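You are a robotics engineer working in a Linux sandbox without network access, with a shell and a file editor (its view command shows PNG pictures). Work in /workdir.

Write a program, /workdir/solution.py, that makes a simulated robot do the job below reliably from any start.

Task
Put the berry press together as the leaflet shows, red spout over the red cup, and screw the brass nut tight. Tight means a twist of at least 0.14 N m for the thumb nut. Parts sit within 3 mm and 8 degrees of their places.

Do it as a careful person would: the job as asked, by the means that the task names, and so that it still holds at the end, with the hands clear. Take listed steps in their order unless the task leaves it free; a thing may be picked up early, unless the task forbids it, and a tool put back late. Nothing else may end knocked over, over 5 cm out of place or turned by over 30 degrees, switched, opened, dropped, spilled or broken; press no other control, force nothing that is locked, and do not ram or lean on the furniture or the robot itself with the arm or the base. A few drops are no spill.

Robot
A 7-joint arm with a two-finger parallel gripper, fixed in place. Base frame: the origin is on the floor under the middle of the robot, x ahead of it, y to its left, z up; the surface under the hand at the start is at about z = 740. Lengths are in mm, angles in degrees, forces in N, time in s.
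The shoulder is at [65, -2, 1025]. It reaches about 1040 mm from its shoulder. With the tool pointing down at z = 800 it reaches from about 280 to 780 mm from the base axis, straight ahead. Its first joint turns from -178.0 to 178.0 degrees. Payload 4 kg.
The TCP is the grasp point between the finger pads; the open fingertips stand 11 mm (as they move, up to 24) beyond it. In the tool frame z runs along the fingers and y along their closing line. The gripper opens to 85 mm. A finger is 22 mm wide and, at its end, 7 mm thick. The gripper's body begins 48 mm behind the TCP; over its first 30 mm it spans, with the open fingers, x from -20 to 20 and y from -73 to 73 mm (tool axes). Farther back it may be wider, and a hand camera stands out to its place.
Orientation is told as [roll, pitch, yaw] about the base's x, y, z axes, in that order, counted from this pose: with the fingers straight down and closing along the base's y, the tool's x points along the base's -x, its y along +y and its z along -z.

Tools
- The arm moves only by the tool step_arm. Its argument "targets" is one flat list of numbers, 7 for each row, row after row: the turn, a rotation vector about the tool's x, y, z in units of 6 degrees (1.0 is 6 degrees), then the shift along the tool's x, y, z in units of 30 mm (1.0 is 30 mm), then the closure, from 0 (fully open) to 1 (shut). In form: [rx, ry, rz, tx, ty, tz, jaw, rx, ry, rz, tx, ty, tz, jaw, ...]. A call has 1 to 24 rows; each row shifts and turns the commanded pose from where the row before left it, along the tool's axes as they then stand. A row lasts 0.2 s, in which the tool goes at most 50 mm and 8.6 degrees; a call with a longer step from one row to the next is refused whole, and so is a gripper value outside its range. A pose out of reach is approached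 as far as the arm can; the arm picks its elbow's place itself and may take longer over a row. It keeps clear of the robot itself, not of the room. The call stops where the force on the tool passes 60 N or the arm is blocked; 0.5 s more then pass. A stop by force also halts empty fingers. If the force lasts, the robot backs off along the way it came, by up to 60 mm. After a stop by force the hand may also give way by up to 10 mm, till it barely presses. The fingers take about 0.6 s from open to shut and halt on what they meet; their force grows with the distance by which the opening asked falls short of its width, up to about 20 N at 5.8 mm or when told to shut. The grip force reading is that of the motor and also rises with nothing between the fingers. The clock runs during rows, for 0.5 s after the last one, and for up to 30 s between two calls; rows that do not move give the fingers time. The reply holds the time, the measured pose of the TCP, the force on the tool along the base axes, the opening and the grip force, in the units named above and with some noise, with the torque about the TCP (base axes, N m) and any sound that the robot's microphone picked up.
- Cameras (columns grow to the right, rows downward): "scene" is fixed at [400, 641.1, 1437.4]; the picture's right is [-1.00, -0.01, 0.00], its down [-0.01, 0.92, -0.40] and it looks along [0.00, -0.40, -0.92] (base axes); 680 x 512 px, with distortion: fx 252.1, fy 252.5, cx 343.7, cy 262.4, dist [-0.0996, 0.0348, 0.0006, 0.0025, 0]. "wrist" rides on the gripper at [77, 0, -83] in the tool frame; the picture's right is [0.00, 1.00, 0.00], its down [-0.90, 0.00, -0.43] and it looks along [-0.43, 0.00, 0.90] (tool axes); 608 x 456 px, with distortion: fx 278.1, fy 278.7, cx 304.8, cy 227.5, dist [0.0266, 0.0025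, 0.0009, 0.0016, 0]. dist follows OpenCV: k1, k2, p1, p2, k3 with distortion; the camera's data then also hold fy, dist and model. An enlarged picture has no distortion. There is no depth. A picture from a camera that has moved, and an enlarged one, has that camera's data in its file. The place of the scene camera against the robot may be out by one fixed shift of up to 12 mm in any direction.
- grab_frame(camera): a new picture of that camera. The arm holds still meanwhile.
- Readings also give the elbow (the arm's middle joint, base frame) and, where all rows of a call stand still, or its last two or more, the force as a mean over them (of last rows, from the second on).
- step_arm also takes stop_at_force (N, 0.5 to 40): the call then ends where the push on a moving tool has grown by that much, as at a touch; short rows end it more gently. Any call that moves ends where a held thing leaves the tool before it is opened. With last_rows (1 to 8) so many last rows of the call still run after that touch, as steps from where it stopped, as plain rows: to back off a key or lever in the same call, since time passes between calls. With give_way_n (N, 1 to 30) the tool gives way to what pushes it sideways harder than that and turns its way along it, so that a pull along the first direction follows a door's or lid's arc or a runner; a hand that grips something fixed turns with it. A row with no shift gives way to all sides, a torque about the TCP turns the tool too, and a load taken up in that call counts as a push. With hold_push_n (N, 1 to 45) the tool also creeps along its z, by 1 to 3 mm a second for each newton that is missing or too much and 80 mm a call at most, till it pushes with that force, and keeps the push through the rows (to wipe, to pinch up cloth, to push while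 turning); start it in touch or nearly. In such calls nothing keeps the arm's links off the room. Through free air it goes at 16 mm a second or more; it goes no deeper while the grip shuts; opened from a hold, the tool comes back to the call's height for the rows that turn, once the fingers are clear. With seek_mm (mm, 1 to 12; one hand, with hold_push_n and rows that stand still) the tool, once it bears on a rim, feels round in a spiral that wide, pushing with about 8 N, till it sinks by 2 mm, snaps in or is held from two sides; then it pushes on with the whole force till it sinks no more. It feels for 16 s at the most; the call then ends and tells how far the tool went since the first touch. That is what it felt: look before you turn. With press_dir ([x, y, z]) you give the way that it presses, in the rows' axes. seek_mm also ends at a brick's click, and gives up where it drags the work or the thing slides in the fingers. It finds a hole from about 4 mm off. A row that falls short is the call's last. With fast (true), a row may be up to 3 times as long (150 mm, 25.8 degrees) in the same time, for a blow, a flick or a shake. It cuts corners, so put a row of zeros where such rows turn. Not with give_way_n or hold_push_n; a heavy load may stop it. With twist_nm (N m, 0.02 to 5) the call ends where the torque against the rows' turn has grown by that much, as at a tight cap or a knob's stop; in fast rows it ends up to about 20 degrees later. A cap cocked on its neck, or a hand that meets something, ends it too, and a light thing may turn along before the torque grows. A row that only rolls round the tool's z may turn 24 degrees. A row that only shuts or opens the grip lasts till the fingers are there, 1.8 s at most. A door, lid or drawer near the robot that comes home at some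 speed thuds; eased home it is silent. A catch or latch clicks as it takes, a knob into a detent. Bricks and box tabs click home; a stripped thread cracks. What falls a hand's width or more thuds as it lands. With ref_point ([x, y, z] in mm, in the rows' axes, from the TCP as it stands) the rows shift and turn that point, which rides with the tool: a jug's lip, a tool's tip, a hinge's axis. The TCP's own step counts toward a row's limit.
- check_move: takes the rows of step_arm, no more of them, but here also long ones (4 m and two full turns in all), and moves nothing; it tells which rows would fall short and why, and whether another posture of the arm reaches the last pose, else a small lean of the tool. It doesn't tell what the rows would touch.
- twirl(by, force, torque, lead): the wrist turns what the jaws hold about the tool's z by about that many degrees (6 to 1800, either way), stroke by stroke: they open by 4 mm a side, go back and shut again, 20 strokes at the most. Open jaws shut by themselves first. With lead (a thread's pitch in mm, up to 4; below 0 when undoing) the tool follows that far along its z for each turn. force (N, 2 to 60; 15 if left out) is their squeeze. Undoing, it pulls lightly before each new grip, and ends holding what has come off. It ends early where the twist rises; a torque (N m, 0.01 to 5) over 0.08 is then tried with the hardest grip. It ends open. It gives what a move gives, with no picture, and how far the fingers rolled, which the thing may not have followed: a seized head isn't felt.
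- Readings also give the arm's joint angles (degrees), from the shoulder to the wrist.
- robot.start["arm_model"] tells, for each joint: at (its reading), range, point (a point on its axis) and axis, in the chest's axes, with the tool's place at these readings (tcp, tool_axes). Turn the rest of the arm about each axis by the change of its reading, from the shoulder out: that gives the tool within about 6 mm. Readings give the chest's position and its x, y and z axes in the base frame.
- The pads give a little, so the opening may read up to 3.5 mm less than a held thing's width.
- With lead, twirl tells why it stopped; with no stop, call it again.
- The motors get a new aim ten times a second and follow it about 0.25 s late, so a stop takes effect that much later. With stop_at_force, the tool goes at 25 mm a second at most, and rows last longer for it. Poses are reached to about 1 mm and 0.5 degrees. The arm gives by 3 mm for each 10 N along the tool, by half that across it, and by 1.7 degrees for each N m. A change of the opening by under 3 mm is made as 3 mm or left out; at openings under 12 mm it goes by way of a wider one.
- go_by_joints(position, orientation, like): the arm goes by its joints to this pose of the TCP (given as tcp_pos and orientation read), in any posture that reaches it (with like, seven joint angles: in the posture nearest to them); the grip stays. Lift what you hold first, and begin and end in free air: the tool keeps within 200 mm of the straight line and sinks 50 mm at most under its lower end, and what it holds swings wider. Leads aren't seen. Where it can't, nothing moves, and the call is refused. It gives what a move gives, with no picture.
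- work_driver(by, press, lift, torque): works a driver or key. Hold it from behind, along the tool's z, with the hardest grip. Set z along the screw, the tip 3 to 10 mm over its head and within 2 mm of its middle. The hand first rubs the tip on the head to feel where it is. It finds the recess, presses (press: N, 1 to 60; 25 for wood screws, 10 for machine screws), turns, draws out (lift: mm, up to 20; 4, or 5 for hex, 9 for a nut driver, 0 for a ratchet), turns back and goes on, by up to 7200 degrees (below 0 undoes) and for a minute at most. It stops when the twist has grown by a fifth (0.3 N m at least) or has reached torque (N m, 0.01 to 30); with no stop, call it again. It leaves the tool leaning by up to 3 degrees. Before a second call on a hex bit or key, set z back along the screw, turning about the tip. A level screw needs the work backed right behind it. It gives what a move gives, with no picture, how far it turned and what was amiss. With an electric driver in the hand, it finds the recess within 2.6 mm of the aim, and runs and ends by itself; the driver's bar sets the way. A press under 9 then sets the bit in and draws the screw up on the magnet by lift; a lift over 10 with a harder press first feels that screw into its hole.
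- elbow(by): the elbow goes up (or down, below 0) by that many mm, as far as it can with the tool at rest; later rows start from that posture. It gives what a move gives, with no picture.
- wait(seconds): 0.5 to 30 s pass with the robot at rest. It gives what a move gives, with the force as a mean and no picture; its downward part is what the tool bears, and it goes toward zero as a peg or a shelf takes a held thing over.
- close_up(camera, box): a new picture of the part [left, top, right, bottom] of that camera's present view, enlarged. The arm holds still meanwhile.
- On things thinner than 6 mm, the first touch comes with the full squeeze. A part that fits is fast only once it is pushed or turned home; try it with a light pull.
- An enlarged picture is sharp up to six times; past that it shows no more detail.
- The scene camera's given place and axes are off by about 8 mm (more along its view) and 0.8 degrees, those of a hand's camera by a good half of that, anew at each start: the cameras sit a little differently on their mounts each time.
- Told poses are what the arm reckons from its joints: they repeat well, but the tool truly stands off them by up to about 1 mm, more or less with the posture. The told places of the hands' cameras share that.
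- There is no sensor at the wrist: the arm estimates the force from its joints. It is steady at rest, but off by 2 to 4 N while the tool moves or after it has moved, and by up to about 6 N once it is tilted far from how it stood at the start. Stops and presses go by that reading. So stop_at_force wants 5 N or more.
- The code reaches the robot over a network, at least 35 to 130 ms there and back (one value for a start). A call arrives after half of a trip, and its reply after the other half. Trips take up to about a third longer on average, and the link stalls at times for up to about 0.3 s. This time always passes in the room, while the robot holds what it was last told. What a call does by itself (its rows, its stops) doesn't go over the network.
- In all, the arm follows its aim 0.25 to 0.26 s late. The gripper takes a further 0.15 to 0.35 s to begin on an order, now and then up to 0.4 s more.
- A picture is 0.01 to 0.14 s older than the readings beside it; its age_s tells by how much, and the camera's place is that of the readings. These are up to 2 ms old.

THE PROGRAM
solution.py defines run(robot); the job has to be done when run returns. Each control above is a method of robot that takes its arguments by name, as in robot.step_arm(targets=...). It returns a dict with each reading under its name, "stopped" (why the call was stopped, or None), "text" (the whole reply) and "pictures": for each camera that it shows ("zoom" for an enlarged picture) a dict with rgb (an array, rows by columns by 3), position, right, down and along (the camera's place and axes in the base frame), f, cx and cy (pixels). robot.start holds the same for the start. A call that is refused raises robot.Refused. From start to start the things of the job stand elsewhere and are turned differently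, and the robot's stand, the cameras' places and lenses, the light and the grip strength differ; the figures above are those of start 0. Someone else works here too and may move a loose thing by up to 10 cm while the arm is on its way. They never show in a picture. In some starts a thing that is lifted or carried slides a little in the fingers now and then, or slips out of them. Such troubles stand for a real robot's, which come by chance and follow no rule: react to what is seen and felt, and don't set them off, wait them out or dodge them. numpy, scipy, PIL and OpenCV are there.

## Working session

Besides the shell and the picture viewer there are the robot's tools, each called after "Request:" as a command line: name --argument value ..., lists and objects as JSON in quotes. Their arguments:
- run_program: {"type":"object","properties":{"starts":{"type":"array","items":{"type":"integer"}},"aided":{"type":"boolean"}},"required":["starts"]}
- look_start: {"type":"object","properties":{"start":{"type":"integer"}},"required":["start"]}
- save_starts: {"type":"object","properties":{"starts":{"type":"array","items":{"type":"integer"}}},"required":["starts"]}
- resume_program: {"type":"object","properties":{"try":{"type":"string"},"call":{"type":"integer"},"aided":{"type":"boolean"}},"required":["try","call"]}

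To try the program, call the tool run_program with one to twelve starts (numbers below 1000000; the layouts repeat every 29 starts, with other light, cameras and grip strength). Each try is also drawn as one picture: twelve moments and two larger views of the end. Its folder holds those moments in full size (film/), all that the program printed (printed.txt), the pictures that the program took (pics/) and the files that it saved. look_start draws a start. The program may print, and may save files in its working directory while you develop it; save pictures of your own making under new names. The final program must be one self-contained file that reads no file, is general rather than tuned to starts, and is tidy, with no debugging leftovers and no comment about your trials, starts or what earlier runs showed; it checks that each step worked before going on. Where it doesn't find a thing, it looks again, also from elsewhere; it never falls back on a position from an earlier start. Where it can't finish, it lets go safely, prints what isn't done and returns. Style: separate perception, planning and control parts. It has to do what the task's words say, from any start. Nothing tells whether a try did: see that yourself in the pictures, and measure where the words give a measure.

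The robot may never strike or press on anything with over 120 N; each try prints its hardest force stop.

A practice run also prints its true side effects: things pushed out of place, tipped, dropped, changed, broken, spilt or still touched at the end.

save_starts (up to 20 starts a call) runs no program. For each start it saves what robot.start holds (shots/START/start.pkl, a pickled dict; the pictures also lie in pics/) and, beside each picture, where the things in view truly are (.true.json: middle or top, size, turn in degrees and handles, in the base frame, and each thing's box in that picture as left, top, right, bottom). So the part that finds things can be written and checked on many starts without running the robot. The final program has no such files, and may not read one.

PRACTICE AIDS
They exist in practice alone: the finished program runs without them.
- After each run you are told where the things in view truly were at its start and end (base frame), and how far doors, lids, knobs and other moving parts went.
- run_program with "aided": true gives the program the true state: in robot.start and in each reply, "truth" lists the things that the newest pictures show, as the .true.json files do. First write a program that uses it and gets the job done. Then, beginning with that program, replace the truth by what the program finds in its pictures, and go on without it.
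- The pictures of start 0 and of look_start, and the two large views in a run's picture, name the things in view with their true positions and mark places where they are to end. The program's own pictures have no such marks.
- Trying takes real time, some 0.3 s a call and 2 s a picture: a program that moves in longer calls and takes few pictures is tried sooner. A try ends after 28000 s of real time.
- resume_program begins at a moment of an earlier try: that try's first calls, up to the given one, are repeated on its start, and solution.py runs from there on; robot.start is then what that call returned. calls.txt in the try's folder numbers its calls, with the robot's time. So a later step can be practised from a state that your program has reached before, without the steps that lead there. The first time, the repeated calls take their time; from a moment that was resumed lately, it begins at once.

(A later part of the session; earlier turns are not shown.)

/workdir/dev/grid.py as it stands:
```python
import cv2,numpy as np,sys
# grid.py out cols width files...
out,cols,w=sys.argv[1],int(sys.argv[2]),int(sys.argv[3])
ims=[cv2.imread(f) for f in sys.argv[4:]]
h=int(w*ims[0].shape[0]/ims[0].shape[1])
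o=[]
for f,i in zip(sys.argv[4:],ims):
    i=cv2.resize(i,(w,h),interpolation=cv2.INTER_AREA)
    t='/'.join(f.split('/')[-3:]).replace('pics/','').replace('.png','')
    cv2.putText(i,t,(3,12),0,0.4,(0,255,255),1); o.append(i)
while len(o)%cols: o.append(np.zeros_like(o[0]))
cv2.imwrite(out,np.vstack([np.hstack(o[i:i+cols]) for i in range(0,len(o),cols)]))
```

```bash
cd /workdir; cat src/42_plan.py
```

```text
TRAVEL_HEIGHT = 330.0
BACK_OFF = 70.0
ATTEMPTS = 10
RELEASE_PLAY = 7.0
DROPS = (0, 4, 8, 14, 24, 36)
ALL_ROUND = range(0, 360, 15)
SPINS = np.array([turn(Z, yaw) for yaw in ALL_ROUND])


class World:
    """Where the things stand; `clutter` holds points on the unknown ones, `sites` points known to be on the table."""

    def __init__(self, table):
        self.table = table
        self.poses, self.fitted, self.clutter, self.sites = {}, set(), np.zeros((0, 3)), []

    def note(self, part, pose):
        """Records a measured pose. What seems nearly on the table is on it, and no loose part reaches into it."""
        height = apply(pose, part.points)[:, 2].min() - self.table
        rests = abs(height) < 4 or (height < 0 and part is not FOOT)
        self.poses[part] = shift(z=-height * rests) @ pose
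        self.sites += list(apply(pose, rectangle(128, 62, 0) if part is FOOT else [part.middle])[:, :2])

    def clear(self, points):
        """Forgets the clutter over and under the points of a thing that has become known."""
        self.clutter = self.clutter[cKDTree(points[:, :2]).query(self.clutter[:, :2])[0] > 8]

    @property
    def travel_level(self):
        return self.table + TRAVEL_HEIGHT

    def meshes(self, near, *without):
        return [part.mesh.at(pose) for part, pose in self.poses.items()
                if part not in without and np.linalg.norm((pose - near)[:2, 3]) < 260]

    def space(self, without, clutter_height=np.inf):
        clouds = [apply(pose, part.points) for part, pose in self.poses.items() if part is not without]
        return Space(np.vstack(clouds + [self.clutter[self.clutter[:, 2] < self.table + clutter_height]]), self.table)

    def doubts(self, part):
        """A function that tells how unlikely it is for the part to stay in a pose: it neither floats nor balances."""
        space, slopes = self.space(part, clutter_height=18), np.array([tilt(rest) for rest in part.rests])

        def doubt(pose):
            points = apply(pose, part.points)
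            balances = np.abs(slopes - tilt(pose)).min() > 12 and space.distance(points) > 6
            return max(space.gap(points) - 4, 0) / 30 + 0.12 * balances
        return doubt

    def on_rod(self, pose):
        local = inverse(self.poses[FOOT]) @ pose
        return np.linalg.norm(local[:2, 3]) < 8 and local[2, 3] < ROD_TOP + 2 and tilt(local) < 30

    def rise(self, pose, goal):
        """How far a part has to be lifted straight up on its way to the goal."""
        if not self.on_rod(pose):
            return 50.0
        return 8.0 if self.on_rod(goal) else self.table + ROD_TOP + 10 - pose[2, 3]


class Space:
    """Measures how far points are from the table and from a cloud of obstacles."""

    AMPLE = 14.0

    def __init__(self, cloud, table):
        self.tree, self.table, self.ceiling = cKDTree(cloud), table, cloud[:, 2].max() + self.AMPLE

    def distance(self, points):
        distances = self.tree.query(points[points[:, 2] < self.ceiling], distance_upper_bound=self.AMPLE)[0]
        return distances.min(initial=self.AMPLE)

    def gap(self, points):
        return min(self.distance(points), points[:, 2].min() - self.table)

    def clearance(self, points):
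        """Like `gap`, but the table, whose height is well known, may be come nearer to."""
        return min(self.distance(points), 2.5 * (points[:, 2].min() - self.table))


@cache
def hand_points(opening):
    """Points on the hand, close together on its fingers."""
    gripper, camera = hand_shape(opening)
    fine, coarse = gripper.scatter(3.5)[0], (gripper + camera).scatter(9.0)[0]
    return np.vstack([fine[fine[:, 2] > -25], coarse[coarse[:, 2] <= -25]])


@cache
def hand_corners(opening):
    points = hand_points(opening)
    return points[ConvexHull(points).vertices]


@dataclass(eq=False)
class Grip:
    """The tool's pose in the part's frame, the width it holds, and how far the jaws open on each side.

    `way` is the direction, in the tool's frame, from which the hand comes and in which it leaves.
    A `makeshift` grip is good enough only for laying the part anew on the table."""
    tool: np.ndarray
    width: float
    play: float
    way: np.ndarray
    cost: float
    makeshift: bool = False

    def backed(self, tool, distance):
        return tool @ frame(distance * self.way)


def grips(points, width, depth, leans, plays=(10, 5), side=0, from_above=False, cost=0):
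    """Grips whose fingertips go `depth` past a point; the first lean and play are preferred."""
    found = []
    for point, lean, play in itertools.product(points, leans, plays):
        tool = frame(point) @ hand(0, lean, -side * np.sign(point[1])) @ shift(z=depth - fingertip_reach(width))
        found.append(Grip(tool, width, play, tool[2, :3] if from_above else -Z,
                          cost + min(abs(lean - leans[0]) / 10, 7) + (plays[0] - play) / 2))
    return found


def wall_grips(inner, outer, rim, depth, leans):
    """Pinches on a round wall, centred on as much of the leaning pads as lies under its rim."""
    found = []
    for lean in leans:
        slope = np.radians(abs(lean))
        front, back = 11 * np.cos(slope), -11 / np.cos(slope) - depth * np.tan(slope)
        chord = np.sqrt(inner ** 2 - (front - back) ** 2 / 4)
        points = [(-np.sign(lean) * (front + back) / 2, side * (chord + outer) / 2, rim - depth) for side in (1, -1)]
        found += grips(points, round(outer - chord), 0, (lean,), (9,), from_above=True, cost=abs(lean - leans[0]) / 10)
    return found


def corner_grips(width, depth, leans, play):
    """Grips across a low collar, in which only the lowest corners of the leaning pads go `depth` past its top."""
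    return [replace(grip, tool=grip.tool @ shift(11 * np.sign(lean))) for lean in leans
            for grip in grips([(0, 0, -depth)], width, 0, (lean,), (play,), cost=abs(lean - leans[0]) / 10)]


def placed(found, yaws=(0,), base=np.eye(4)):
    """Copies of grips, turned about the z of the frame `base`."""
    return [replace(grip, tool=base @ turn(Z, yaw) @ grip.tool) for grip in found for yaw in yaws]


def makeshifts(found):
    return [replace(grip, cost=grip.cost + 12, makeshift=True) for grip in found]


def end_grips(length, radius):
    """Grips from end to end, down to `radius`, with which a part that lies on its side can be turned round."""
    lying = shift(z=length / 2) @ turn(X, -90)
    return makeshifts(placed(grips([(0, 0, radius)], length, 0, (0,), (7,)), (0, 180), lying))


def cup_grips():
    """Across the cup, near its rim or else at half its height."""
    return (grips([(0, 0, 46)], 55.5, 10, (20, 5, 35, 50, 70, 90))
            + grips([(0, 0, 30)], 54, 8, range(-180, 180, 15), cost=3))


def bowl_grips():
    """On the wall, on the skirt of an overturned bowl, or from end to end."""
    return (placed(wall_grips(43.8, 46.2, 66, 16, (40, 30, 50, 20, -30, -45)), ALL_ROUND)
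            + placed(wall_grips(41, 46, 0, 3, (45, 35, -35, -45)), ALL_ROUND, OVERTURN)
            + placed(end_grips(66.4, 30), (0, 25, -25, 180, 205, 155)))


def sieve_grips():
    """On the band, across the tip of an overturned sieve, or from end to end."""
    return (wall_grips(39.6, 42.1, 68, 13, (40, 30, 50, 20, 5, -15, -30, -45))
            + placed(corner_grips(41.5, 6, (0, 25, 40, -25), 11), base=OVERTURN) + end_grips(68, 9))


def auger_grips():
    """Across the shaft or else across the flight."""
    return (grips([(0, 0, 80)], 22, 9, (25, 10, 40, 55, 70, 82, 95, 110, 130, -20, -45, -70, -90, -110), (12, 6))
            + grips([(0, 0, 40)], 56, 6, range(-150, 180, 20), (9,), cost=10))


def hopper_grips():
    """On the sloping wall, or across the collar of an overturned hopper."""
    return (grips([(0, 55, 30.6), (0, -55, 30.6)], 4, 17, (0, 15, -15), (9,), side=37)
            + placed(corner_grips(76.5, 5, (40, 50, 25, 0, -25, 65), 4), base=OVERTURN))


def crank_grips():
    """Across the socket; a crank that has fallen over is also taken from below, by its arm or by its knob."""
    across = grips([(0, 0, 10)], 26, 5.5, (0, 10, -10)) + grips([(0, 0, 11)], 26, 4.5, (20, -20, 30, -30), cost=2)
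    along = grips([(0, 0, 12)], 26, 3, (0, 10, 20, -10, -20), cost=3)
    below = grips([(0, 0, -3)], 26, 3, (0, 20, -20))
    arm = grips([(0, 0, 0)], 5, 4, (0, 25, -25))
    knob = grips([(0, 0, 32)], 23.6, 4, (50, 65, 35, 80, 10, -35, -50, -65), (10,))
    return placed(across, (0, 180)) + placed(along, (90, 270)) + makeshifts(
        placed(below, (0, 180), OVERTURN) + placed(arm, (0, 180), shift(40, 0, 2.5) @ turn(X, 90))
        + placed(arm, (0, 180), shift(40, 0, 2.5) @ turn(X, -90)) + placed(knob, range(0, 360, 90), shift(84.7)))


def nut_grips():
    """Across the knurl, best from straight above."""
    return (grips([(0, 0, 11.5)], 29, 5, (8, 0, 18, -15))
            + grips([(0, 0, 12.5)], 29, 4, (30, 45, 60, 75, -30, -45), cost=2.5)
            + grips([(0, 0, 11)], 29, 3, (90, 110, 130, 180, -60, -75), cost=3)
            + grips([(0, 0, 9.5)], 29, 1.5, (-150, -142, 142), cost=4))


GRIPS = {PULP_CUP: cup_grips(), JUICE_CUP: cup_grips(), BOWL: bowl_grips(), SIEVE: sieve_grips(),
         AUGER: auger_grips(), HOPPER: hopper_grips(), CRANK: crank_grips(), NUT: nut_grips()}


@cache
def usable_grips(part):
    """The grips in which the open hand comes in clear of the part itself."""
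    def gap(grip, back):
        return space.distance(apply(grip.backed(grip.tool, back), hand_points(grip.width + 2 * grip.play)))

    space = Space(part.points, -np.inf)
    return [grip for grip in GRIPS[part] if gap(grip, 0) > 2 and gap(grip, 15) > 2]


@dataclass(eq=False)
class Seat:
    """A place to put a part. The way down begins `entry` above it and may catch at the heights `gates`;
    the part may be let go from as high as `fall`."""
    pose: np.ndarray
    entry: float
    gates: tuple = ()
    cost: float = 0.0
    fall: float = np.inf


@dataclass(eq=False)
class Plan:
    """A way to move a part: `held` is its pose in the tool's frame, `drop` its height at release."""
    cost: float
    grip: Grip
    held: np.ndarray
    seat: Seat
    drop: float


def cheapest(costs, limit, surcharge):
    """The least total under the limit of a cost and its dear-to-reckon surcharge, and its index or None."""
    best = None
    for index in np.argsort(costs):
        if costs[index] >= limit:
            break
        total = costs[index] + surcharge(index)
        if total < limit:
            best, limit = index, total
    return limit, best


def likeness(tools, others):
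    """A cost for each tool pose that grows with the number of `others` near it."""
    return sum(4 * (np.linalg.norm((tools - other)[:, :3, 3], axis=1) < 150)
               * (np.linalg.norm((tools - other)[:, :3, :3], axis=(1, 2)) < 0.5) for other in others)


class Planner:
    """Chooses a grip that suits both the place where a part is and the place where it goes.

    It heeds clutter up to `clutter_height`, and lets the part fall by `fall` at most, a little more along the rod."""

    def __init__(self, reach, world, part, clutter_height=np.inf, fall=14):
        self.reach, self.world, self.part, self.fall = reach, world, part, fall
        self.space = world.space(part, clutter_height)
        self.known = {}

    def hazard(self, tool, grip, play, rise):
        """The cost of coming to the tool pose with open jaws and of rising from it with shut ones."""
        key = (grip.width, play, round(rise), *tool[:3].round(1).ravel())
            self.known[key] = self.weigh_hazard(tool, grip, play, rise)

    def weigh_hazard(self, tool, grip, play, rise):
        opened, shut = hand_points(grip.width + 2 * play), hand_points(grip.width)
        gap = min(self.space.clearance(apply(tool, points)) for points in (opened, shut))
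        posture = self.reach.posture(tool) if gap >= 3 else None
        if posture is None:
            return np.inf
        back = grip.backed(tool, BACK_OFF)
        above = self.reach.overhead(back, self.world.travel_level)
        way_in = [between(above, back, k / 6) for k in range(6)]
        way_in += [between(back, tool, share) for share in (0, 0.3, 0.6, 0.8)]
        way_up = [shift(z=z) @ tool for z in np.arange(12, rise + 28, 20)]
        gap = min([gap] + [self.space.clearance(apply(pose, opened)) for pose in way_in]
                  + [self.space.clearance(apply(pose, shut)) for pose in way_up[:-1]])
        if gap < 3 or self.reach.track([*way_in, tool, *way_up]) is None:
            return np.inf
        return max(11 - gap, 0) ** 2 / 8 + self.reach.cramp(posture)

    def alike(self, pose):
        """The poses that the part can't be told from."""
        return pose @ SPINS if self.part.is_round else pose[None]

    def strain(self, tools, grip):
        """The arm's strain at many tool poses; infinite where the hand would be in the table."""
        lowest = (tools[:, 2, :3] @ hand_corners(grip.width).T).min(axis=1) + tools[:, 2, 3]
        return np.where(lowest > self.world.table + 1, self.reach.strain(tools), np.inf)

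    def best_take(self, pose, grip, rise, failed, limit):
        """The cost and the tool's pose of the best way to take the part with this grip."""
        tools = self.alike(pose) @ grip.tool
        cost, index = cheapest(self.strain(tools, grip) + likeness(tools, failed), limit,
                               lambda index: self.hazard(tools[index], grip, grip.play, rise))
        return cost, None if index is None else tools[index]

    def releases(self, seats):
        """All the poses in which the part may be let go over the seats, their costs, and the seat and drop of each."""
        found = [(shift(z=drop) @ pose, seat.cost + drop / 1.5, (seat, drop))
                 for drop, seat in itertools.product(DROPS, seats)
                 if drop <= min(seat.fall, self.fall + (10 if seat.gates else 0))
                 for pose in self.alike(seat.pose)]
        poses, costs, targets = zip(*found)
        return np.array(poses), np.array(costs), targets

    def best_put(self, releases, grip, held, failed=(), limit=np.inf, suits=lambda seat: True, start=None):
        """The best plan under the cost `limit` for putting down a part that is `held` like this, or None.

        A part that stays on the rod has to get there straight from the tool's pose `start`."""
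        def surcharge(index):
            (seat, drop), tool = targets[index], tools[index]
            lies_on_finger = abs(tool[2, 1]) > 0.8
            if lies_on_finger or (grip.makeshift and seat.gates) or not suits(seat):
                return np.inf
            if start is not None and self.reach.track([between(start, tool, k / 6) for k in range(7)]) is None:
                return np.inf
            return self.hazard(tool, grip, RELEASE_PLAY, seat.entry - drop)

        poses, costs, targets = releases
        tools = poses @ inverse(held)
        turning = 0 if start is None else 4 * np.linalg.norm((tools - start)[:, :3, :3], axis=(1, 2)) ** 2
        cost, index = cheapest(self.strain(tools, grip) + likeness(tools, failed) + turning + costs, limit, surcharge)
        if index is None:
            return None
        seat, drop = targets[index]
        return Plan(cost, grip, held, replace(seat, pose=shift(z=-drop) @ poses[index]), drop)

    def transfers(self, pose, seats, failed=(), **options):
        """Better and better plans from the pose to one of the seats, unlike the `failed` tool poses."""
        if not seats:
            return
        least, releases, rise = np.inf, self.releases(seats), self.world.rise(pose, seats[0].pose)
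        slides = self.world.on_rod(pose) and self.world.on_rod(seats[0].pose)
        for grip in sorted(usable_grips(self.part), key=lambda grip: grip.cost):
            cost, tool = self.best_take(pose, grip, rise, failed, least - grip.cost - releases[1].min())
            if tool is not None:
                plan = self.best_put(releases, grip, inverse(tool) @ pose, failed, least - grip.cost - cost,
                                     start=tool if slides else None, **options)
                if plan:
                    least = grip.cost + cost + plan.cost
                    yield plan

    def route(self, start, joints, goal, load):
        """The lowest poses over start and goal between which the arm swings the `load` points clear of all else."""
        for level in self.world.table + np.arange(70, 320, 30):
            up, over = (self.reach.overhead(pose, level + pose[2, 3] - apply(pose, load)[:, 2].min())
                        for pose in (start, goal))
            postures = self.reach.track([between(start, up, k / 6) for k in range(7)], joints), self.reach.posture(over)
            if all(posture is not None for posture in postures) and all(
                    self.space.clearance(apply(shift(z=-sag) @ pose, load)) >= Space.AMPLE
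                    for pose in self.reach.swing(*postures) for sag in (0, 8)):
                break
        return up, over
```

```bash
cd /workdir; cat src/60_arm.py; cat dev/build.sh; cat dev/l.sh
```

```text
# ======================================================================================
# Control
# ======================================================================================

class Mishap(Exception):
    """A step went wrong in a way that another attempt may mend."""


class Impasse(Exception):
    """The job can't be taken any further."""


class Arm:
    """Moves the tool and the jaws, keeping track of the commanded pose `aim`."""

    def __init__(self, robot):
        self.robot, self.reading = robot, robot.start
        self.reach = Kinematics(robot.start)
        self.aim = self.tool
        self.closure = 0.0

    @property
    def tool(self):
        return tool_pose(self.reading)

    @property
    def opening(self):
        return self.reading["grip_width"]

    @property
    def joints(self):
        return np.array(self.reading["joint angles"], float)

    def order(self, control, **arguments):
        """Calls one of the robot's controls; a refusal counts as a mishap."""
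        try:
            return getattr(self.robot, control)(**arguments)
        except self.robot.Refused as refusal:
            raise Mishap(f"the robot refused {control}: {refusal}") from None

    def rows(self, poses, pace):
        """The rows that lead through the poses, `pace` mm at a time, each with the pose it ends at."""
        steps, last = [], self.aim
        for pose in poses:
            distance, angle = separation(last, pose)
            count = int(max(distance / pace, angle / 8.4)) + 1
            legs = [between(last, pose, k / count) for k in range(count + 1)]
            for a, b in zip(legs, legs[1:]):
                step = untwist(inverse(a) @ b)
                steps.append((np.r_[step[3:] / 6, step[:3] / 30, self.closure].tolist(), b))
            last = pose
        return steps

    def follow(self, poses, pace=45.0, **options):
        """Goes through the poses; tells whether it came to the last one without a stop."""
        steps = self.rows(poses, pace)
        for first in range(0, len(steps), 24):
            rows, ends = zip(*steps[first:first + 24])
            self.reading = self.order("step_arm", targets=sum(rows, []), **options)
            if self.reading["stopped"] or "out of reach" in self.reading["text"]:
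                self.aim = self.tool
                return False
            self.aim = ends[-1]
        return True

    def settle(self):
        """Corrects the drift of `aim`, with the tool at rest in free air."""
        distance, angle = separation(self.aim, self.tool)
        self.aim = between(self.aim, self.tool, 0.9 if distance > 1.5 or angle > 0.8 else 0.35)

    def go(self, poses, pace=45.0):
        """Goes through free air along straight lines and comes to rest at the last pose."""
        if not self.follow([*poses, poses[-1], poses[-1]], pace):
            raise Mishap(f"the arm stopped short: {self.reading['stopped'] or 'out of reach'}")
        self.settle()

    def swing(self, goal, split=True):
        """Goes by the joints into the plain posture at the goal, in two legs if the tool would sink far on the way."""
        like, level = self.reach.posture(goal), min(self.aim[2, 3], goal[2, 3])
        if like is None:
            raise Mishap("the arm can't reach there")
        lowest = min(self.reach.swing(self.joints, like), key=lambda pose: pose[2, 3])
        if split and lowest[2, 3] < level - 32 and self.reach.posture(self.reach.overhead(lowest, level)) is not None:
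            self.swing(self.reach.overhead(lowest, level), split=False)
        angles = Rotation.from_matrix(goal[:3, :3] @ TOOL_DOWN).as_euler("xyz", degrees=True)
        try:
            self.reading = self.order("go_by_joints", position=goal[:3, 3].tolist(), orientation=angles.tolist(),
                                      like=like.tolist())
        except Mishap:
            self.go([self.reach.overhead(pose, level) for pose in self.reach.swing(self.joints, like)[3:-1:3]] + [goal])
            return
        self.aim = self.tool
        if self.reading["stopped"]:
            raise Mishap(f"the arm stopped short: {self.reading['stopped']}")

    def feel(self, goal, force=8.0):
        """Goes gently towards the goal; tells whether it got there. A true touch stops it twice at one place."""
        for attempt in range(6):
            start, way = self.aim, (goal - self.aim)[:3, 3]
            if self.follow([goal], 10, stop_at_force=force):
                return True
            if "row's line" in (self.reading["stopped"] or ""):
                share = np.clip((self.tool - start)[:3, 3] @ way / (way @ way + 1e-6), -1, 1)
                self.aim = frame(start[:3, 3] + share * way, self.tool[:3, :3])
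            if attempt and separation(start, self.aim)[0] < 1.5:
                break
        return False

    def jaws(self, opening):
        self.closure = float(np.clip(1 - opening / 85, 0, 1))
        self.reading = self.order("step_arm", targets=[0.0] * 6 + [self.closure])

    def meets_twist(self, torque):
        """Turns what the jaws hold a little; tells whether it resisted with that torque."""
        self.reading = self.order("twirl", by=30, force=15, torque=torque, lead=THREAD_PITCH)
        self.aim = self.tool
        return "rose to the torque" in (self.reading["stopped"] or "")


class Eyes:
    """Takes pictures with the hand camera."""

    def __init__(self, arm):
        self.arm, self.mount = arm, np.eye(4)
        self.lens = View(arm.robot.start["pictures"]["wrist"], self.mount)
        self.camera = inverse(arm.tool) @ self.lens.told

    def look(self, points=None, screens=()):
        """The present view, enlarged round the points if there are any."""
        if points is None:
            picture = self.arm.order("grab_frame", camera="wrist")["pictures"]["wrist"]
        else:
            picture = self.arm.order("close_up", camera="wrist", box=self.box_round(points))["pictures"]["zoom"]
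        view = View(picture, self.mount)
        view.screens = [hand_shape(min(self.arm.opening + 1, 85))[0].at(self.tool_at(view)), *screens]
        return view

    def tool_at(self, view):
        """The tool's pose at the moment of a view; after a move the arm still creeps a little."""
        return view.told @ inverse(self.camera)

    def box_round(self, points):
        size = self.lens.size
        pixels = np.clip(self.lens.project(points, self.arm.tool @ self.camera @ self.mount), 0, size)
        low, high = pixels.min(axis=0), pixels.max(axis=0)
        half = size / 2 * np.clip(np.max((high - low + 24) / size), 1 / 6, 1)
        centre = np.clip((low + high) / 2, half, size - half)
        return np.r_[centre - half, centre + half].astype(int).tolist()
#!/bin/bash
cd /workdir; cat src/*.py > solution.py; [ "$1" = final ] || cat dev/trace.py >> solution.py; python -c "exec(open('solution.py').read())" 
rm -f log.txt
#!/bin/bash
# l.sh run from to : compact log between robot times
awk -F'[][]' -v a=${2:-0} -v b=${3:-99999} '$2>=a && $2<=b' /workdir/runs/$1/log.txt | sed -E 's/ moved\([^)]*\)\([^)]*\)//; s/; the commanded pose is now the measured one//; s/([0-9]{3})\.[0-9]/\1/g; s/ dyaw.*//' | cut -c1-${W:-170}
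```

```bash
cd /workdir; cat src/44_seats.py; cat src/70_scout.py; cat dev/trace.py
```

```text
# Where each part belongs in the foot's frame, in the leaflet's order, and the heights at which it may catch.
PLACES = {PULP_CUP: (-RING_X, 0, 16), JUICE_CUP: (RING_X, 0, 16), BOWL: (0, 0, 84), SIEVE: (0, 0, 100),
          AUGER: (0, 0, 104), HOPPER: (0, 0, 161), CRANK: (0, 0, 198), NUT: (0, 0, 222)}
GATES = {PULP_CUP: [20], JUICE_CUP: [20], BOWL: [ROD_TOP - 12, 90], SIEVE: [ROD_TOP], AUGER: [ROD_TOP],
         HOPPER: [198, 168], CRANK: [212], NUT: [ROD_TOP]}
NUT_HOME, THREAD_PITCH = 214.5, 1.25


def place_of(world, part):
    return world.poses[FOOT] @ frame(PLACES[part])


def is_seated(world, part):
    error = inverse(place_of(world, part)) @ world.poses[part]
    low = NUT_HOME - PLACES[NUT][2] - 4 if part is NUT else -6
    turned = abs(bearing(error[:3, 0])) if part is BOWL else 0
    return np.linalg.norm(error[:2, 3]) < 3.3 and low < error[2, 3] < 3.5 and max(tilt(error), turned) < 7


def seats_for(world, part):
    """The ways in which the part goes into its place; the crank has four."""
    place, height = place_of(world, part), PLACES[part][2]
    entry = 30 if part in CUPS else ROD_TOP + 12 - height
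    if world.on_rod(world.poses[part]):
        entry = (world.poses[part] - place)[2, 3] + 8
    gates = tuple(gate - height for gate in GATES[part] if gate - height < entry)
    yaws = wrap(bearing((inverse(place) @ world.poses[AUGER])[:3, 0]) + np.arange(0, 360, 90)) if part is CRANK else [0]
    fall = 4 if part is CRANK else max(gates)  # the crank cants and jams unless it is well on the square
    return [Seat(place @ turn(Z, yaw), entry, gates, abs(yaw) / 60, fall) for yaw in yaws]


def roomy_spots(world, space):
    """A few spots on the table, among the known sites, that are far from other things and from where it may end."""
    hull = ConvexHull(world.sites)
    lines = [np.arange(low, high, 15) for low, high in zip(hull.min_bound, hull.max_bound)]
    grid = np.array(list(itertools.product(*lines)))
    inside = -np.max(grid @ hull.equations[:, :2].T + hull.equations[:, 2], axis=1)
    grid = np.c_[grid, np.full(len(grid), world.table + 15)][inside > 0]
    room, spots = np.minimum(space.tree.query(grid)[0], 60 + inside[inside > 0]), []
    for index in np.argsort(-room):
        if len(spots) < 5 and all(np.linalg.norm(grid[index] - spot) > 70 for spot, _ in spots):
            spots.append((grid[index], room[index]))
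    return spots


def table_seats(world, part):
    """Free places on the table where the part can rest on its way; upright, roomy and rightly turned ones are cheap."""
    space, place, now, seats = world.space(part), place_of(world, part), world.poses[part], []
    for (spot, room), rest in itertools.product(roomy_spots(world, space), part.rests[::2]):
        pose = frame((*spot[:2], world.table)) @ rest
        is_no_change = part.distance(pose, now) < 40 and part.is_turned_alike(pose, now)
        if space.distance(apply(pose, part.points)) > 10 and not is_no_change:
            askew = 0 if part.is_round else angle_between(pose[:3, 0], place[:3, 0])
            seats.append(Seat(pose, 40, cost=tilt(pose) / 5 + askew / 12 + max(120 - room, 0) / 15))
    return seats


def choose_plan(reach, world, part, failed):
    """A direct plan if there is one, else one that shifts the part to a pose on the table from which it can go on.

    Letting it fall onto the table, where it may roll away, and brushing past doubtful clutter are last resorts."""
    pose, places, rests = world.poses[part], seats_for(world, part), table_seats(world, part)

    def more_upright(than):
        return [rest for rest in rests if tilt(rest.pose) < tilt(than) - 20]

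    @cache
    def leads_on(planner, seat):
        return seat in places or any(planner.transfers(seat.pose, places + more_upright(seat.pose)))

    for fall, clutter_height in ((4, np.inf), (14, np.inf), (36, 0)):
        planner = Planner(reach, world, part, clutter_height, fall)
        for seats in (places, more_upright(pose), rests):
            plans = list(planner.transfers(pose, seats, failed, suits=partial(leads_on, planner)))
            if plans:
                return plans[-1]
    return None


def viewpoint(point, facing, lean, z):
    """The tool's pose at the height z from which its camera looks at the point, past the fingers."""
    tool = hand(facing, lean)
    eye, sight = apply(tool, CAMERA), (tool @ turn(Y, -13.5))[:3, 2]
    return frame(point - eye - sight * (point[2] - z - eye[2]) / sight[2]) @ tool


def viewpoints(reach, world, part, pose):
    """Tool poses at the travel level that show a part, each from a side well different from those before."""
    def sameness(sight):
        return sum(max(38 - angle_between(sight, other), 0) / 3 for other in sights)

    middle, points = apply(pose, part.middle), apply(pose, part.points[::len(part.points) // 60 + 1])
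    screens, space, rated, sights = world.meshes(pose, part), Space(world.clutter, -np.inf), [], []
    for facing, lean in itertools.product(range(-90, 91, 30), (0, 20, 32, 44)):
        tool = viewpoint(middle, reach.bearing(pose) + facing, lean, world.travel_level)
        eye, posture = apply(tool, CAMERA), reach.posture(tool) if reach.strain(tool) < np.inf else None
        if posture is not None:
            blocked = hidden(points, eye, screens).mean() + (space.distance(np.linspace(middle, eye, 25)[2:]) < 8)
            cost = reach.strain(tool) + reach.cramp(posture) + 8 * blocked + abs(lean - 38) / 20
            rated.append((cost, tool, eye - middle))
    while rated:
        rated.sort(key=lambda option: option[0] + sameness(option[2]))
        _, tool, sight = rated.pop(0)
        sights.append(sight)
        yield tool


def sighting_pose(reach, tool, screens, target):
    """A pose near `tool` from which the camera looks steeply at the target, past the `screens` that ride with it."""
    rated = []
    for radius, angle in itertools.product(range(0, 140, 15), range(0, 360, 20)):
        pose = frame(radius * heading(angle)) @ tool
        own = apply(inverse(pose), target + np.vstack([circle(16, 0, 12), circle(8, 0, 6)]))
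        off_axis = angle_between(own.mean(axis=0) - CAMERA, turn(Y, -25.5)[:3, 2])
        if off_axis < 32 and not hidden(own, CAMERA, screens).any():
            rated.append((angle_between(apply(pose, CAMERA) - target, Z) + radius / 10 + reach.strain(pose), pose))
    rated.sort(key=lambda option: option[0])
    return next((pose for _, pose in rated if reach.posture(pose) is not None), None)


STROKE = np.linspace(45, -45, 12)


def nut_hold(centre, facing, lean):
    return frame(centre) @ hand(facing, lean) @ shift(z=4 - fingertip_reach(29))


def screwing_stance(reach, world, centre):
    """The facing and the least lean with which the hand can make whole strokes round the nut."""
    planner, grip = Planner(reach, world, NUT, clutter_height=0), GRIPS[NUT][0]
    for lean, aside in itertools.product((0, 6, 12, 18, 24, 30), (0, -15, 15)):
        facing = reach.bearing(frame(centre)) + aside
        holds = [nut_hold(centre, facing + angle, lean) for angle in STROKE[[0, 5, -1]]]
        if all(planner.hazard(hold, grip, RELEASE_PLAY, 10) < 6 for hold in holds):
            return facing, lean
    return None


# ======================================================================================
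# The job
# ======================================================================================

class Scout:
    """Moves the camera about to find and measure things, and keeps the world up to date."""

    # For each picture of the survey: bearing from the foot's, radius, and the hand's facing and lean.
    STATIONS = ((32, 690, 40, 18), (18, 600, -75, 35), (0, 700, 0, 14), (-18, 560, 75, 35),
                (-30, 640, -45, 15), (-33, 420, 15, 30), (0, 420, 0, 30), (33, 470, 0, 30))

    def __init__(self, arm, world):
        self.arm, self.reach, self.world, self.eyes = arm, arm.reach, world, Eyes(arm)
        self.sightings, self.confirmed = {}, set()

    def travel(self, goal, opening=85):
        """Takes the empty hand up, round and down to the goal. From a start beside the mast it can't rise first."""
        arm, level = self.arm, self.world.travel_level
        up, over = (self.reach.overhead(pose, level) for pose in (arm.aim, goal))
        is_hemmed_in = not self.world.poses and arm.joints[0] > self.reach.MAST_LIMIT and arm.aim[2, 3] > level - 100
        if separation(arm.aim, up)[0] > 5 and not is_hemmed_in:
            arm.go([up])
        if abs(opening - arm.opening) > 2:
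            arm.jaws(opening)
        arm.swing(over)
        arm.go([goal])

    def tour(self, stations):
        """Pauses at each of the stations that the arm can get to."""
        for station in stations:
            with suppress(Mishap):
                self.travel(self.reach.overhead(station, 0))
                yield station

    def wide_views(self, stations):
        return (self.eyes.look() for _ in self.tour(stations))

    def find_foot(self):
        """A rough pose of the press's foot, from a pan across the table."""
        level, start, fits = self.world.travel_level + 20, self.reach.bearing(self.arm.tool), []
        pan = dict.fromkeys(np.clip(start + np.array([0, -45, 45, -90, 90]), -110, self.reach.MAST_LIMIT - 4))
        for view in self.wide_views(self.reach.polar(angle, 480, level) @ hand(0, 30) for angle in pan):
            centre = self.reach.polar(self.reach.bearing(view.pose), 650, self.world.table)[:3, 3]
            fits += detect(FOOT, Volume([view], centre, 420), [view])
            if any(fit.quality > LIKELY for fit in fits):
                break
        if not fits:
            raise Impasse("the press's foot is nowhere to be seen")
        return best_of(fits).pose

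    def survey(self, foot):
        """Looks at the table round the foot from all sides and notes the loose parts and what else stands there."""
        middle, world = self.reach.bearing(foot), self.world
        views = list(self.wide_views(self.reach.polar(middle + aside, radius, world.travel_level) @ hand(facing, lean)
                                     for aside, radius, facing, lean in self.STATIONS))
        if len(views) < 3:
            raise Impasse("the arm can't move over the table")
        if not world.poses:
            self.eyes.mount[:] = calibrate(views, self.eyes.camera)
        centre = self.reach.polar(middle, self.reach.radius(foot) - 80, world.table)[:3, 3]
        volume = Volume(views, centre, 520)
        for part in (FOOT, *PLACES):
            if part not in world.fitted:
                self.sightings[part] = fits = detect(part, volume, views)
                best, rival = ([fit.quality for fit in fits] + [0, 0])[:2]
                if fits:
                    world.note(part, fits[0].pose)
                self.confirmed.discard(part)
                if best > max(rival + 0.15, LIKELY):
                    self.confirmed.add(part)
        for view in views:
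            view.screens += [part.mesh.at(world.poses[part]) for part in self.confirmed]
        for fit in detect(BOARD, volume, views)[:1]:
            if fit.quality > LIKELY or fit.score > SURE:
                world.note(BOARD, fit.pose)
        world.poses.setdefault(FOOT, foot)
        clutter = carve(views, [part.mesh.at(pose) for part, pose in world.poses.items()], centre, 520)
        world.clutter = clutter[np.any(np.abs(apply(inverse(world.poses[FOOT]), clutter)[:, :2]) > (160, 90), axis=1)]

    def close_view(self, part, pose, margin=6.0):
        outline = apply(pose, part.middle + (part.points - part.middle) * (1 + margin / part.radius))
        return self.eyes.look(outline, self.world.meshes(pose, part))

    def close_views(self, part, pose, stations):
        """Enlarged pictures, from the next two stations, of the place where a part is expected."""
        views = [self.close_view(part, pose, 15) for _ in itertools.islice(self.tour(stations), 2)]
        if not views:
            raise Mishap(f"the camera can't get a view of the {part.name}")
        return views

    def guesses(self, part):
        """Where the part may be: its last known pose, then what wider and wider searches turn up."""
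        if part in self.world.poses:
            last = self.world.poses[part]
            yield last
            ground = at_height(last, self.world.table)
            views = list(itertools.islice(self.wide_views(viewpoints(self.reach, self.world, part, ground)), 3))
            fits = detect(part, Volume(views, ground[:3, 3], 240), views)
            yield from [fit.pose for fit in fits[:2] if fit.quality > 0.3]
        self.survey(self.world.poses[FOOT])
        yield from [fit.pose for fit in self.sightings[part][:4]]

    def inspect(self, part, guess, enough):
        """The best fit of the part near the guess; one that isn't good `enough` is checked from two more sides."""
        stations, doubt = viewpoints(self.reach, self.world, part, guess), self.world.doubts(part)
        views = self.close_views(part, guess, stations)
        fit = identify(part, guess, views, doubt)
        if DOUBTFUL < fit.quality < enough:
            fit = identify(part, fit.pose, views + self.close_views(part, fit.pose, stations), doubt)
        return fit

    def locate(self, part):
        """Finds the part and measures its pose.

        Away from a confirmed place a look-alike is likelier, so more proof is asked; but a part that has
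        no such place yet must be on the table, and then the best of the passable fits is taken."""
        world, fits = self.world, []
        world.fitted.discard(part)
        last = world.poses[part] if part in self.confirmed else None
        for guess in self.guesses(part):
            is_near = last is not None and part.distance(guess, last) < 130
            with suppress(Mishap):
                fit = self.inspect(part, guess, FAIR if is_near else SURE)
                if fit.quality > (PASSABLE if is_near else GOOD):
                    break
                fits.append(fit)
        else:
            if last is not None or not fits or best_of(fits).quality < PASSABLE:
                raise Impasse(f"the {part.name} is nowhere to be seen")
            fit = best_of(fits)
        if part not in world.poses or part.distance(fit.pose, world.poses[part]) > 25:
            world.clear(apply(fit.pose, part.points))
        world.note(part, fit.pose)
        self.confirmed.add(part)

    def locate_foot(self):
        """Measures the foot; if it has been moved, what stands on it went along, but the cups need a new look."""
        world, before = self.world, self.world.poses[FOOT]
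        self.locate(FOOT)
        world.table, move = world.poses[FOOT][2, 3], world.poses[FOOT] @ inverse(before)
        world.poses.update({part: move @ world.poses[part] for part in world.fitted})
        world.fitted.add(FOOT)
        if separation(before, world.poses[FOOT])[0] > 4:
            world.fitted -= set(CUPS)

    def locate_square(self):
        """Measures how the square end of the fitted auger is turned."""
        auger = self.world.poses[AUGER]
        views = self.close_views(SQUARE, auger, viewpoints(self.reach, self.world, SQUARE, auger))
        fits = [measure(SQUARE, auger @ turn(Z, yaw), views, 1.0, spin=6) for yaw in range(0, 90, 15)]
        fit = max(fits, key=lambda fit: fit.score)
        self.world.poses[AUGER] = frame(place_of(self.world, AUGER)[:3, 3]) @ turn(Z, bearing(fit.pose[:3, 0]))


# ---- development trace (not part of the final program) ----
import time as _time, json as _json, pickle as _pickle, traceback as _tb
_LOG=open('log.txt','w'); _S={'truth':{}, 'n':0,'arm':None}
_NAMES={'foot':'berry press foot','bowl':'press bowl','sieve':'cone sieve','crank':'berry press crank','nut':'thumb nut','rod':'berry press foot',"auger's square":'auger'}
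def _log(*a):
    arm=_S['arm']; print(f"[{arm.reading['time'] if arm else 0:.0f}]",*a,file=_LOG,flush=True)
def _f(v,k=1): return '('+' '.join(f'{x:.{k}f}' for x in np.ravel(v))+')'
def _draw(part,pose,views,tag):
    ims=[]
    for v in views:
        im=v.rgb[...,::-1].copy(); p,w=visible_edges(part.mesh,pose,v,400)
        if len(p):
            for u in v.project(apply(pose,p)).round().astype(int): im[u[1]:u[1]+2,u[0]:u[0]+2]=(255,0,255)
        ims.append(im)
    _S['n']+=1; cv2.imwrite(f"o{_S['n']:03d}_{part.name.split()[0][:5]}_{tag}.jpg",np.hstack(ims)); return _S['n']
def _report(tag,part,pose,fit,views):
    t=_S['truth'].get(_NAMES.get(part.name,part.name)); e=''
    if t and 'centre' in t:
        ref=apply(fit.pose,part.middle if part is not ROD and part is not SQUARE else (FOOT if part is ROD else AUGER).middle)
        e=f"err{_f(ref-np.array(t['centre']))} ttilt {t.get('tilt')} dyaw {wrap(bearing(fit.pose[:3,0])-t['yaw'],90 if part is SQUARE else 360):.1f}" 
    d=untwist(fit.pose@inverse(pose))[3:]
    _log(f"o{_draw(part,fit.pose,views,tag)} {tag} {part.name} s{fit.score:.2f} c{fit.colour:.2f} at{_f(fit.pose[:3,3])} tilt {tilt(fit.pose):.1f} moved{_f((fit.pose-pose)[:3,3])}{_f(d)}",e)
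    _pickle.dump(dict(part=part.name,pose=pose,fit=fit.pose,views=[(v.index,v.tool,v.opening) for v in views],mount=views[0].mount,world={p.name:q for p,q in _S['world'].poses.items()},truth=t),open(f"o{_S['n']:03d}.pkl",'wb'))
def _wrap_fit(name,callers):
    inner=globals()[name]
    def outer(part,pose,views,*a,**k):
        fit=inner(part,pose,views,*a,**k); caller=_tb.extract_stack(limit=2)[0].name
        if callers is None or caller in callers: _report(caller,part,pose,fit,views if isinstance(views,list) else [views])
        return fit
    globals()[name]=outer
_wrap_fit('identify',None); _wrap_fit('follow_in_hand',None); _wrap_fit('measure',('locate_square',)); _wrap_fit('remeasure',None)
def _after(cls,name,fn):
    inner=getattr(cls,name) if cls else globals()[name]
    def outer(*a,**k):
        r=inner(*a,**k); fn(r,*a,**k); return r
    if cls: setattr(cls,name,outer)
    else: globals()[name]=outer
def _looked(v,eyes,*a,**k):
    _S['pic']=_S.get('pic',0)+1; v.index,v.tool,v.opening=_S['pic'],eyes.arm.tool,eyes.arm.opening
    lag=separation(v.told,v.tool@eyes.camera)
    if lag[0]>1.3: _log('  crept',_f(lag))
def _followed(ok,arm,poses,*a,**k):
    r=arm.reading; d,an=separation(arm.tool,poses[-1])
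    if not ok or d>2: _log('  follow',ok,k or '',f'off{_f((arm.tool-poses[-1])[:3,3])} {an:.1f}deg at',_f(r['tcp_pos'],0),'F',_f(r['ft_force']),'w',r['grip_width'],_f(r['joint angles'],0),'' if ok else (r['stopped'] or '')[:110],[l[:300] for l in r['text'].split('\n') if 'reach' in l or 'sound' in l or 'heard' in l])
    elif 'sound' in r['text'] or 'heard' in r['text']: _log('  sound',[l[:200] for l in r['text'].split('\n') if 'sound' in l or 'heard' in l])
def _planned(p,reach,world,part,failed):
    f=lambda T:f"{wrap(bearing(T[:3,0])-reach.bearing(T)):.0f}/{180-tilt(T):.0f}"
    _log('PLAN',part.name,None if p is None else f"c{p.cost:.1f} {f(world.poses[part]@inverse(p.held))}>{f(p.seat.pose@inverse(p.held))} d{p.drop} S{p.seat.cost:.0f} play{p.grip.play} seat{_f(p.seat.pose[:3,3])}")
    _pickle.dump(({q.name:v for q,v in world.poses.items()},world.clutter,world.sites),open(f"w{_S['n']:03d}.pkl",'wb'))
_after(Eyes,'look',_looked); _after(Arm,'follow',_followed); _after(None,'choose_plan',_planned)
_after(Arm,'__init__',lambda r,a,robot:_S.update(arm=a)); _after(World,'__init__',lambda r,w,*a:_S.update(world=w))
_after(Arm,'jaws',lambda r,a,o:_log('  shut',a.opening) if o==0 and _tb.extract_stack(limit=4)[1].name!='screw_down' else None)
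_after(Arm,'meets_twist',lambda r,a,t:_log('twist',t,r,a.reading.get('fingers rolled'),a.reading['stopped']))
_after(None,'calibrate',lambda r,*a:_log('mount',_f(untwist(r),2)))
_after(None,'detect',lambda r,p,vol,v,*a:_log('detect',p.name,len(v),[f'{f.quality:.2f}{_f(f.pose[:2,3],0)}' for f in r[:3]]))
def _mishap(self,*a):
    Exception.__init__(self,*a); _log('MISHAP',*a); 'refused go_by' in a[0] or _S.setdefault('mishaps',[]).append(str(a[0])[:40])
Mishap.__init__=_mishap
_run=run
class _Robot:
    def __init__(s,r): s.r=r
    def __getattr__(s,n):
        f=getattr(s.r,n)
        if n in ('elbow','go_by_joints'):
            def e(**k):
                a=_S['arm']; j=a.reading['joint angles']
                try: r=f(**k)
                except Exception as x: _log('  REFUSED',n,x,_f(j,0),_f(k.get('like',0),0)); raise
                (n=='elbow' or r['stopped'] or np.abs(np.array(r['joint angles'])-k['like']).max()>20 or abs(j[2])>25 or abs(j[4])>110) and _log('  ',n,_f(j,0),'->',_f(r['joint angles'],0),_f(separation(a.tool,tool_pose(r))),round(r['time']-a.reading['time'],1),r['stopped'] or ''); return r
            return e
        if n not in ('grab_frame','close_up'): return f
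        def g(**k):
            r=f(**k); _S['truth'].update({t['name']:t for t in r.get('truth') or []}); return r
        return g
def run(robot):
    robot=_Robot(robot)
    try: _run(robot)
    except Exception: _log(_tb.format_exc()); print(_tb.format_exc()[-600:])
    print(_S.get('mishaps'),round(_time.process_time()))
```

```bash
cd /workdir; awk '{printf "%s:%s@%s ", $1,substr($2,1,4),$3} NR%12==0{print ""}' runs/038_start23/calls.txt | head -5; head -3 runs/038_start23/calls.txt; ls runs/038_start23/film; ls runs/038_start23/pics | tr '\n' ' ' | sed 's/[0-9]*_[a-z]*\.json//g'
```

```text
1:1.2@s 2:9.1@s 3:10.2@s 4:10.3@s 5:17.3@s 6:18.4@s 7:18.4@s 8:27.2@s 9:28.3@s 10:28.4@s 11:35.0@s 12:36.1@s 
13:36.1@s 14:44.1@s 15:45.2@s 16:45.3@s 17:51.2@s 18:52.3@s 19:52.4@s 20:58.1@s 21:59.2@s 22:59.2@s 23:67.5@s 24:68.6@s 
25:68.8@s 26:73.8@s 27:74.9@s 28:75.0@s 29:77.5@s 30:78.6@s 31:78.7@s 32:80.9@s 33:82.1@s 34:82.1@s 35:114.@s 36:116.@s 
37:116.@s 38:122.@s 39:123.@s 40:123.@s 41:128.@s 42:129.@s 43:129.@s 44:133.@s 45:134.@s 46:134.@s 47:136.@s 48:139.@s 
49:141.@s 50:142.@s 51:142.@s 52:144.@s 53:144.@s 54:145.@s 55:147.@s 56:149.@s 57:151.@s 58:152.@s 59:152.@s 60:155.@s 
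1 1.2 s step_arm
2 9.1 s go_by_joints
3 10.2 s step_arm
00_0s.png
01_35s.png
02_81s.png
03_137s.png
04_215s.png
05_270s.png
06_382s.png
07_502s.png
08_703s.png
09_932s.png
10_1227s.png
11_1319s.png
 000_scene.png  000_wrist.png  005_wrist.png  009_wrist.png  013_wrist.png  017_wrist.png  021_wrist.png  025_wrist.png  029_wrist.png  033_wrist.png  037_wrist.png  040_wrist.png  044_wrist.png  048_zoom.png  052_zoom.png  056_zoom.png  059_zoom.png  065_zoom.png  067_zoom.png  075_zoom.png  078_zoom.png  082_wrist.png  085_wrist.png  089_wrist.png  092_zoom.png  096_zoom.png  103_zoom.png  105_zoom.png  109_zoom.png  114_zoom.png  117_zoom.png  119_zoom.png  128_zoom.png  132_zoom.png  135_zoom.png  139_zoom.png  144_zoom.png  146_zoom.png  151_zoom.png  155_zoom.png  158_zoom.png  160_zoom.png  169_zoom.png  172_zoom.png  177_zoom.png  180_zoom.png  187_zoom.png  189_zoom.png  193_zoom.png  202_zoom.png  205_zoom.png  209_zoom.png  212_zoom.png  216_zoom.png  220_zoom.png  224_wrist.png  227_wrist.png  231_wrist.png  236_zoom.png  239_zoom.png  244_zoom.png  248_zoom.png  255_zoom.png  257_zoom.png  261_zoom.png  266_zoom.png  276_zoom.png  280_zoom.png  286_zoom.png  294_zoom.png  297_zoom.png  303_zoom.png  311_zoom.png  314_zoom.png  321_zoom.png  328_zoom.png  331_zoom.png  335_wrist.png  338_wrist.png  341_wrist.png  344_zoom.png  348_zoom.png  354_zoom.png  361_zoom.png  364_zoom.png  371_zoom.png  378_zoom.png  381_zoom.png  385_wrist.png  388_wrist.png  391_wrist.png  394_zoom.png  397_zoom.png  404_zoom.png  411_zoom.png  414_zoom.png  421_zoom.png  423_zoom.png  427_zoom.png  431_zoom.png  432_zoom.png  435_zoom.png  437_zoom.png  439_zoom.png  442_zoom.png  444_zoom.png  447_zoom.png  449_zoom.png  452_zoom.png  454_zoom.png  458_zoom.png  460_zoom.png  463_zoom.png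  465_zoom.png  468_zoom.png  470_zoom.png  473_zoom.png  475_zoom.png  478_zoom.png  480_zoom.png  483_zoom.png  485_zoom.png  488_zoom.png  504_zoom.png  507_zoom.png  511_zoom.png  514_zoom.png  518_zoom.png  522_zoom.png  526_zoom.png  529_zoom.png  535_zoom.png  537_zoom.png  549_zoom.png  552_zoom.png  556_zoom.png  559_zoom.png  562_zoom.png  565_zoom.png 
```

```bash
cd /workdir; P=runs/038_start23/pics; python dev/grid.py view/a.jpg 6 300 $P/{169,172,177,180,187,189,193,202,205,209,212,216,220,236,239,244,248,255,257,261,266,276,280,286,294,297,303,311,314,321}_zoom.png; python dev/grid.py view/b.jpg 6 300 $P/{354,371,404,411,414,421,423,427,431,432,435,437,439,442,444,447,449,485,488,504,507,511,514,518,522,526,529,535,537,549}_zoom.png
```

```text
(no output)
```

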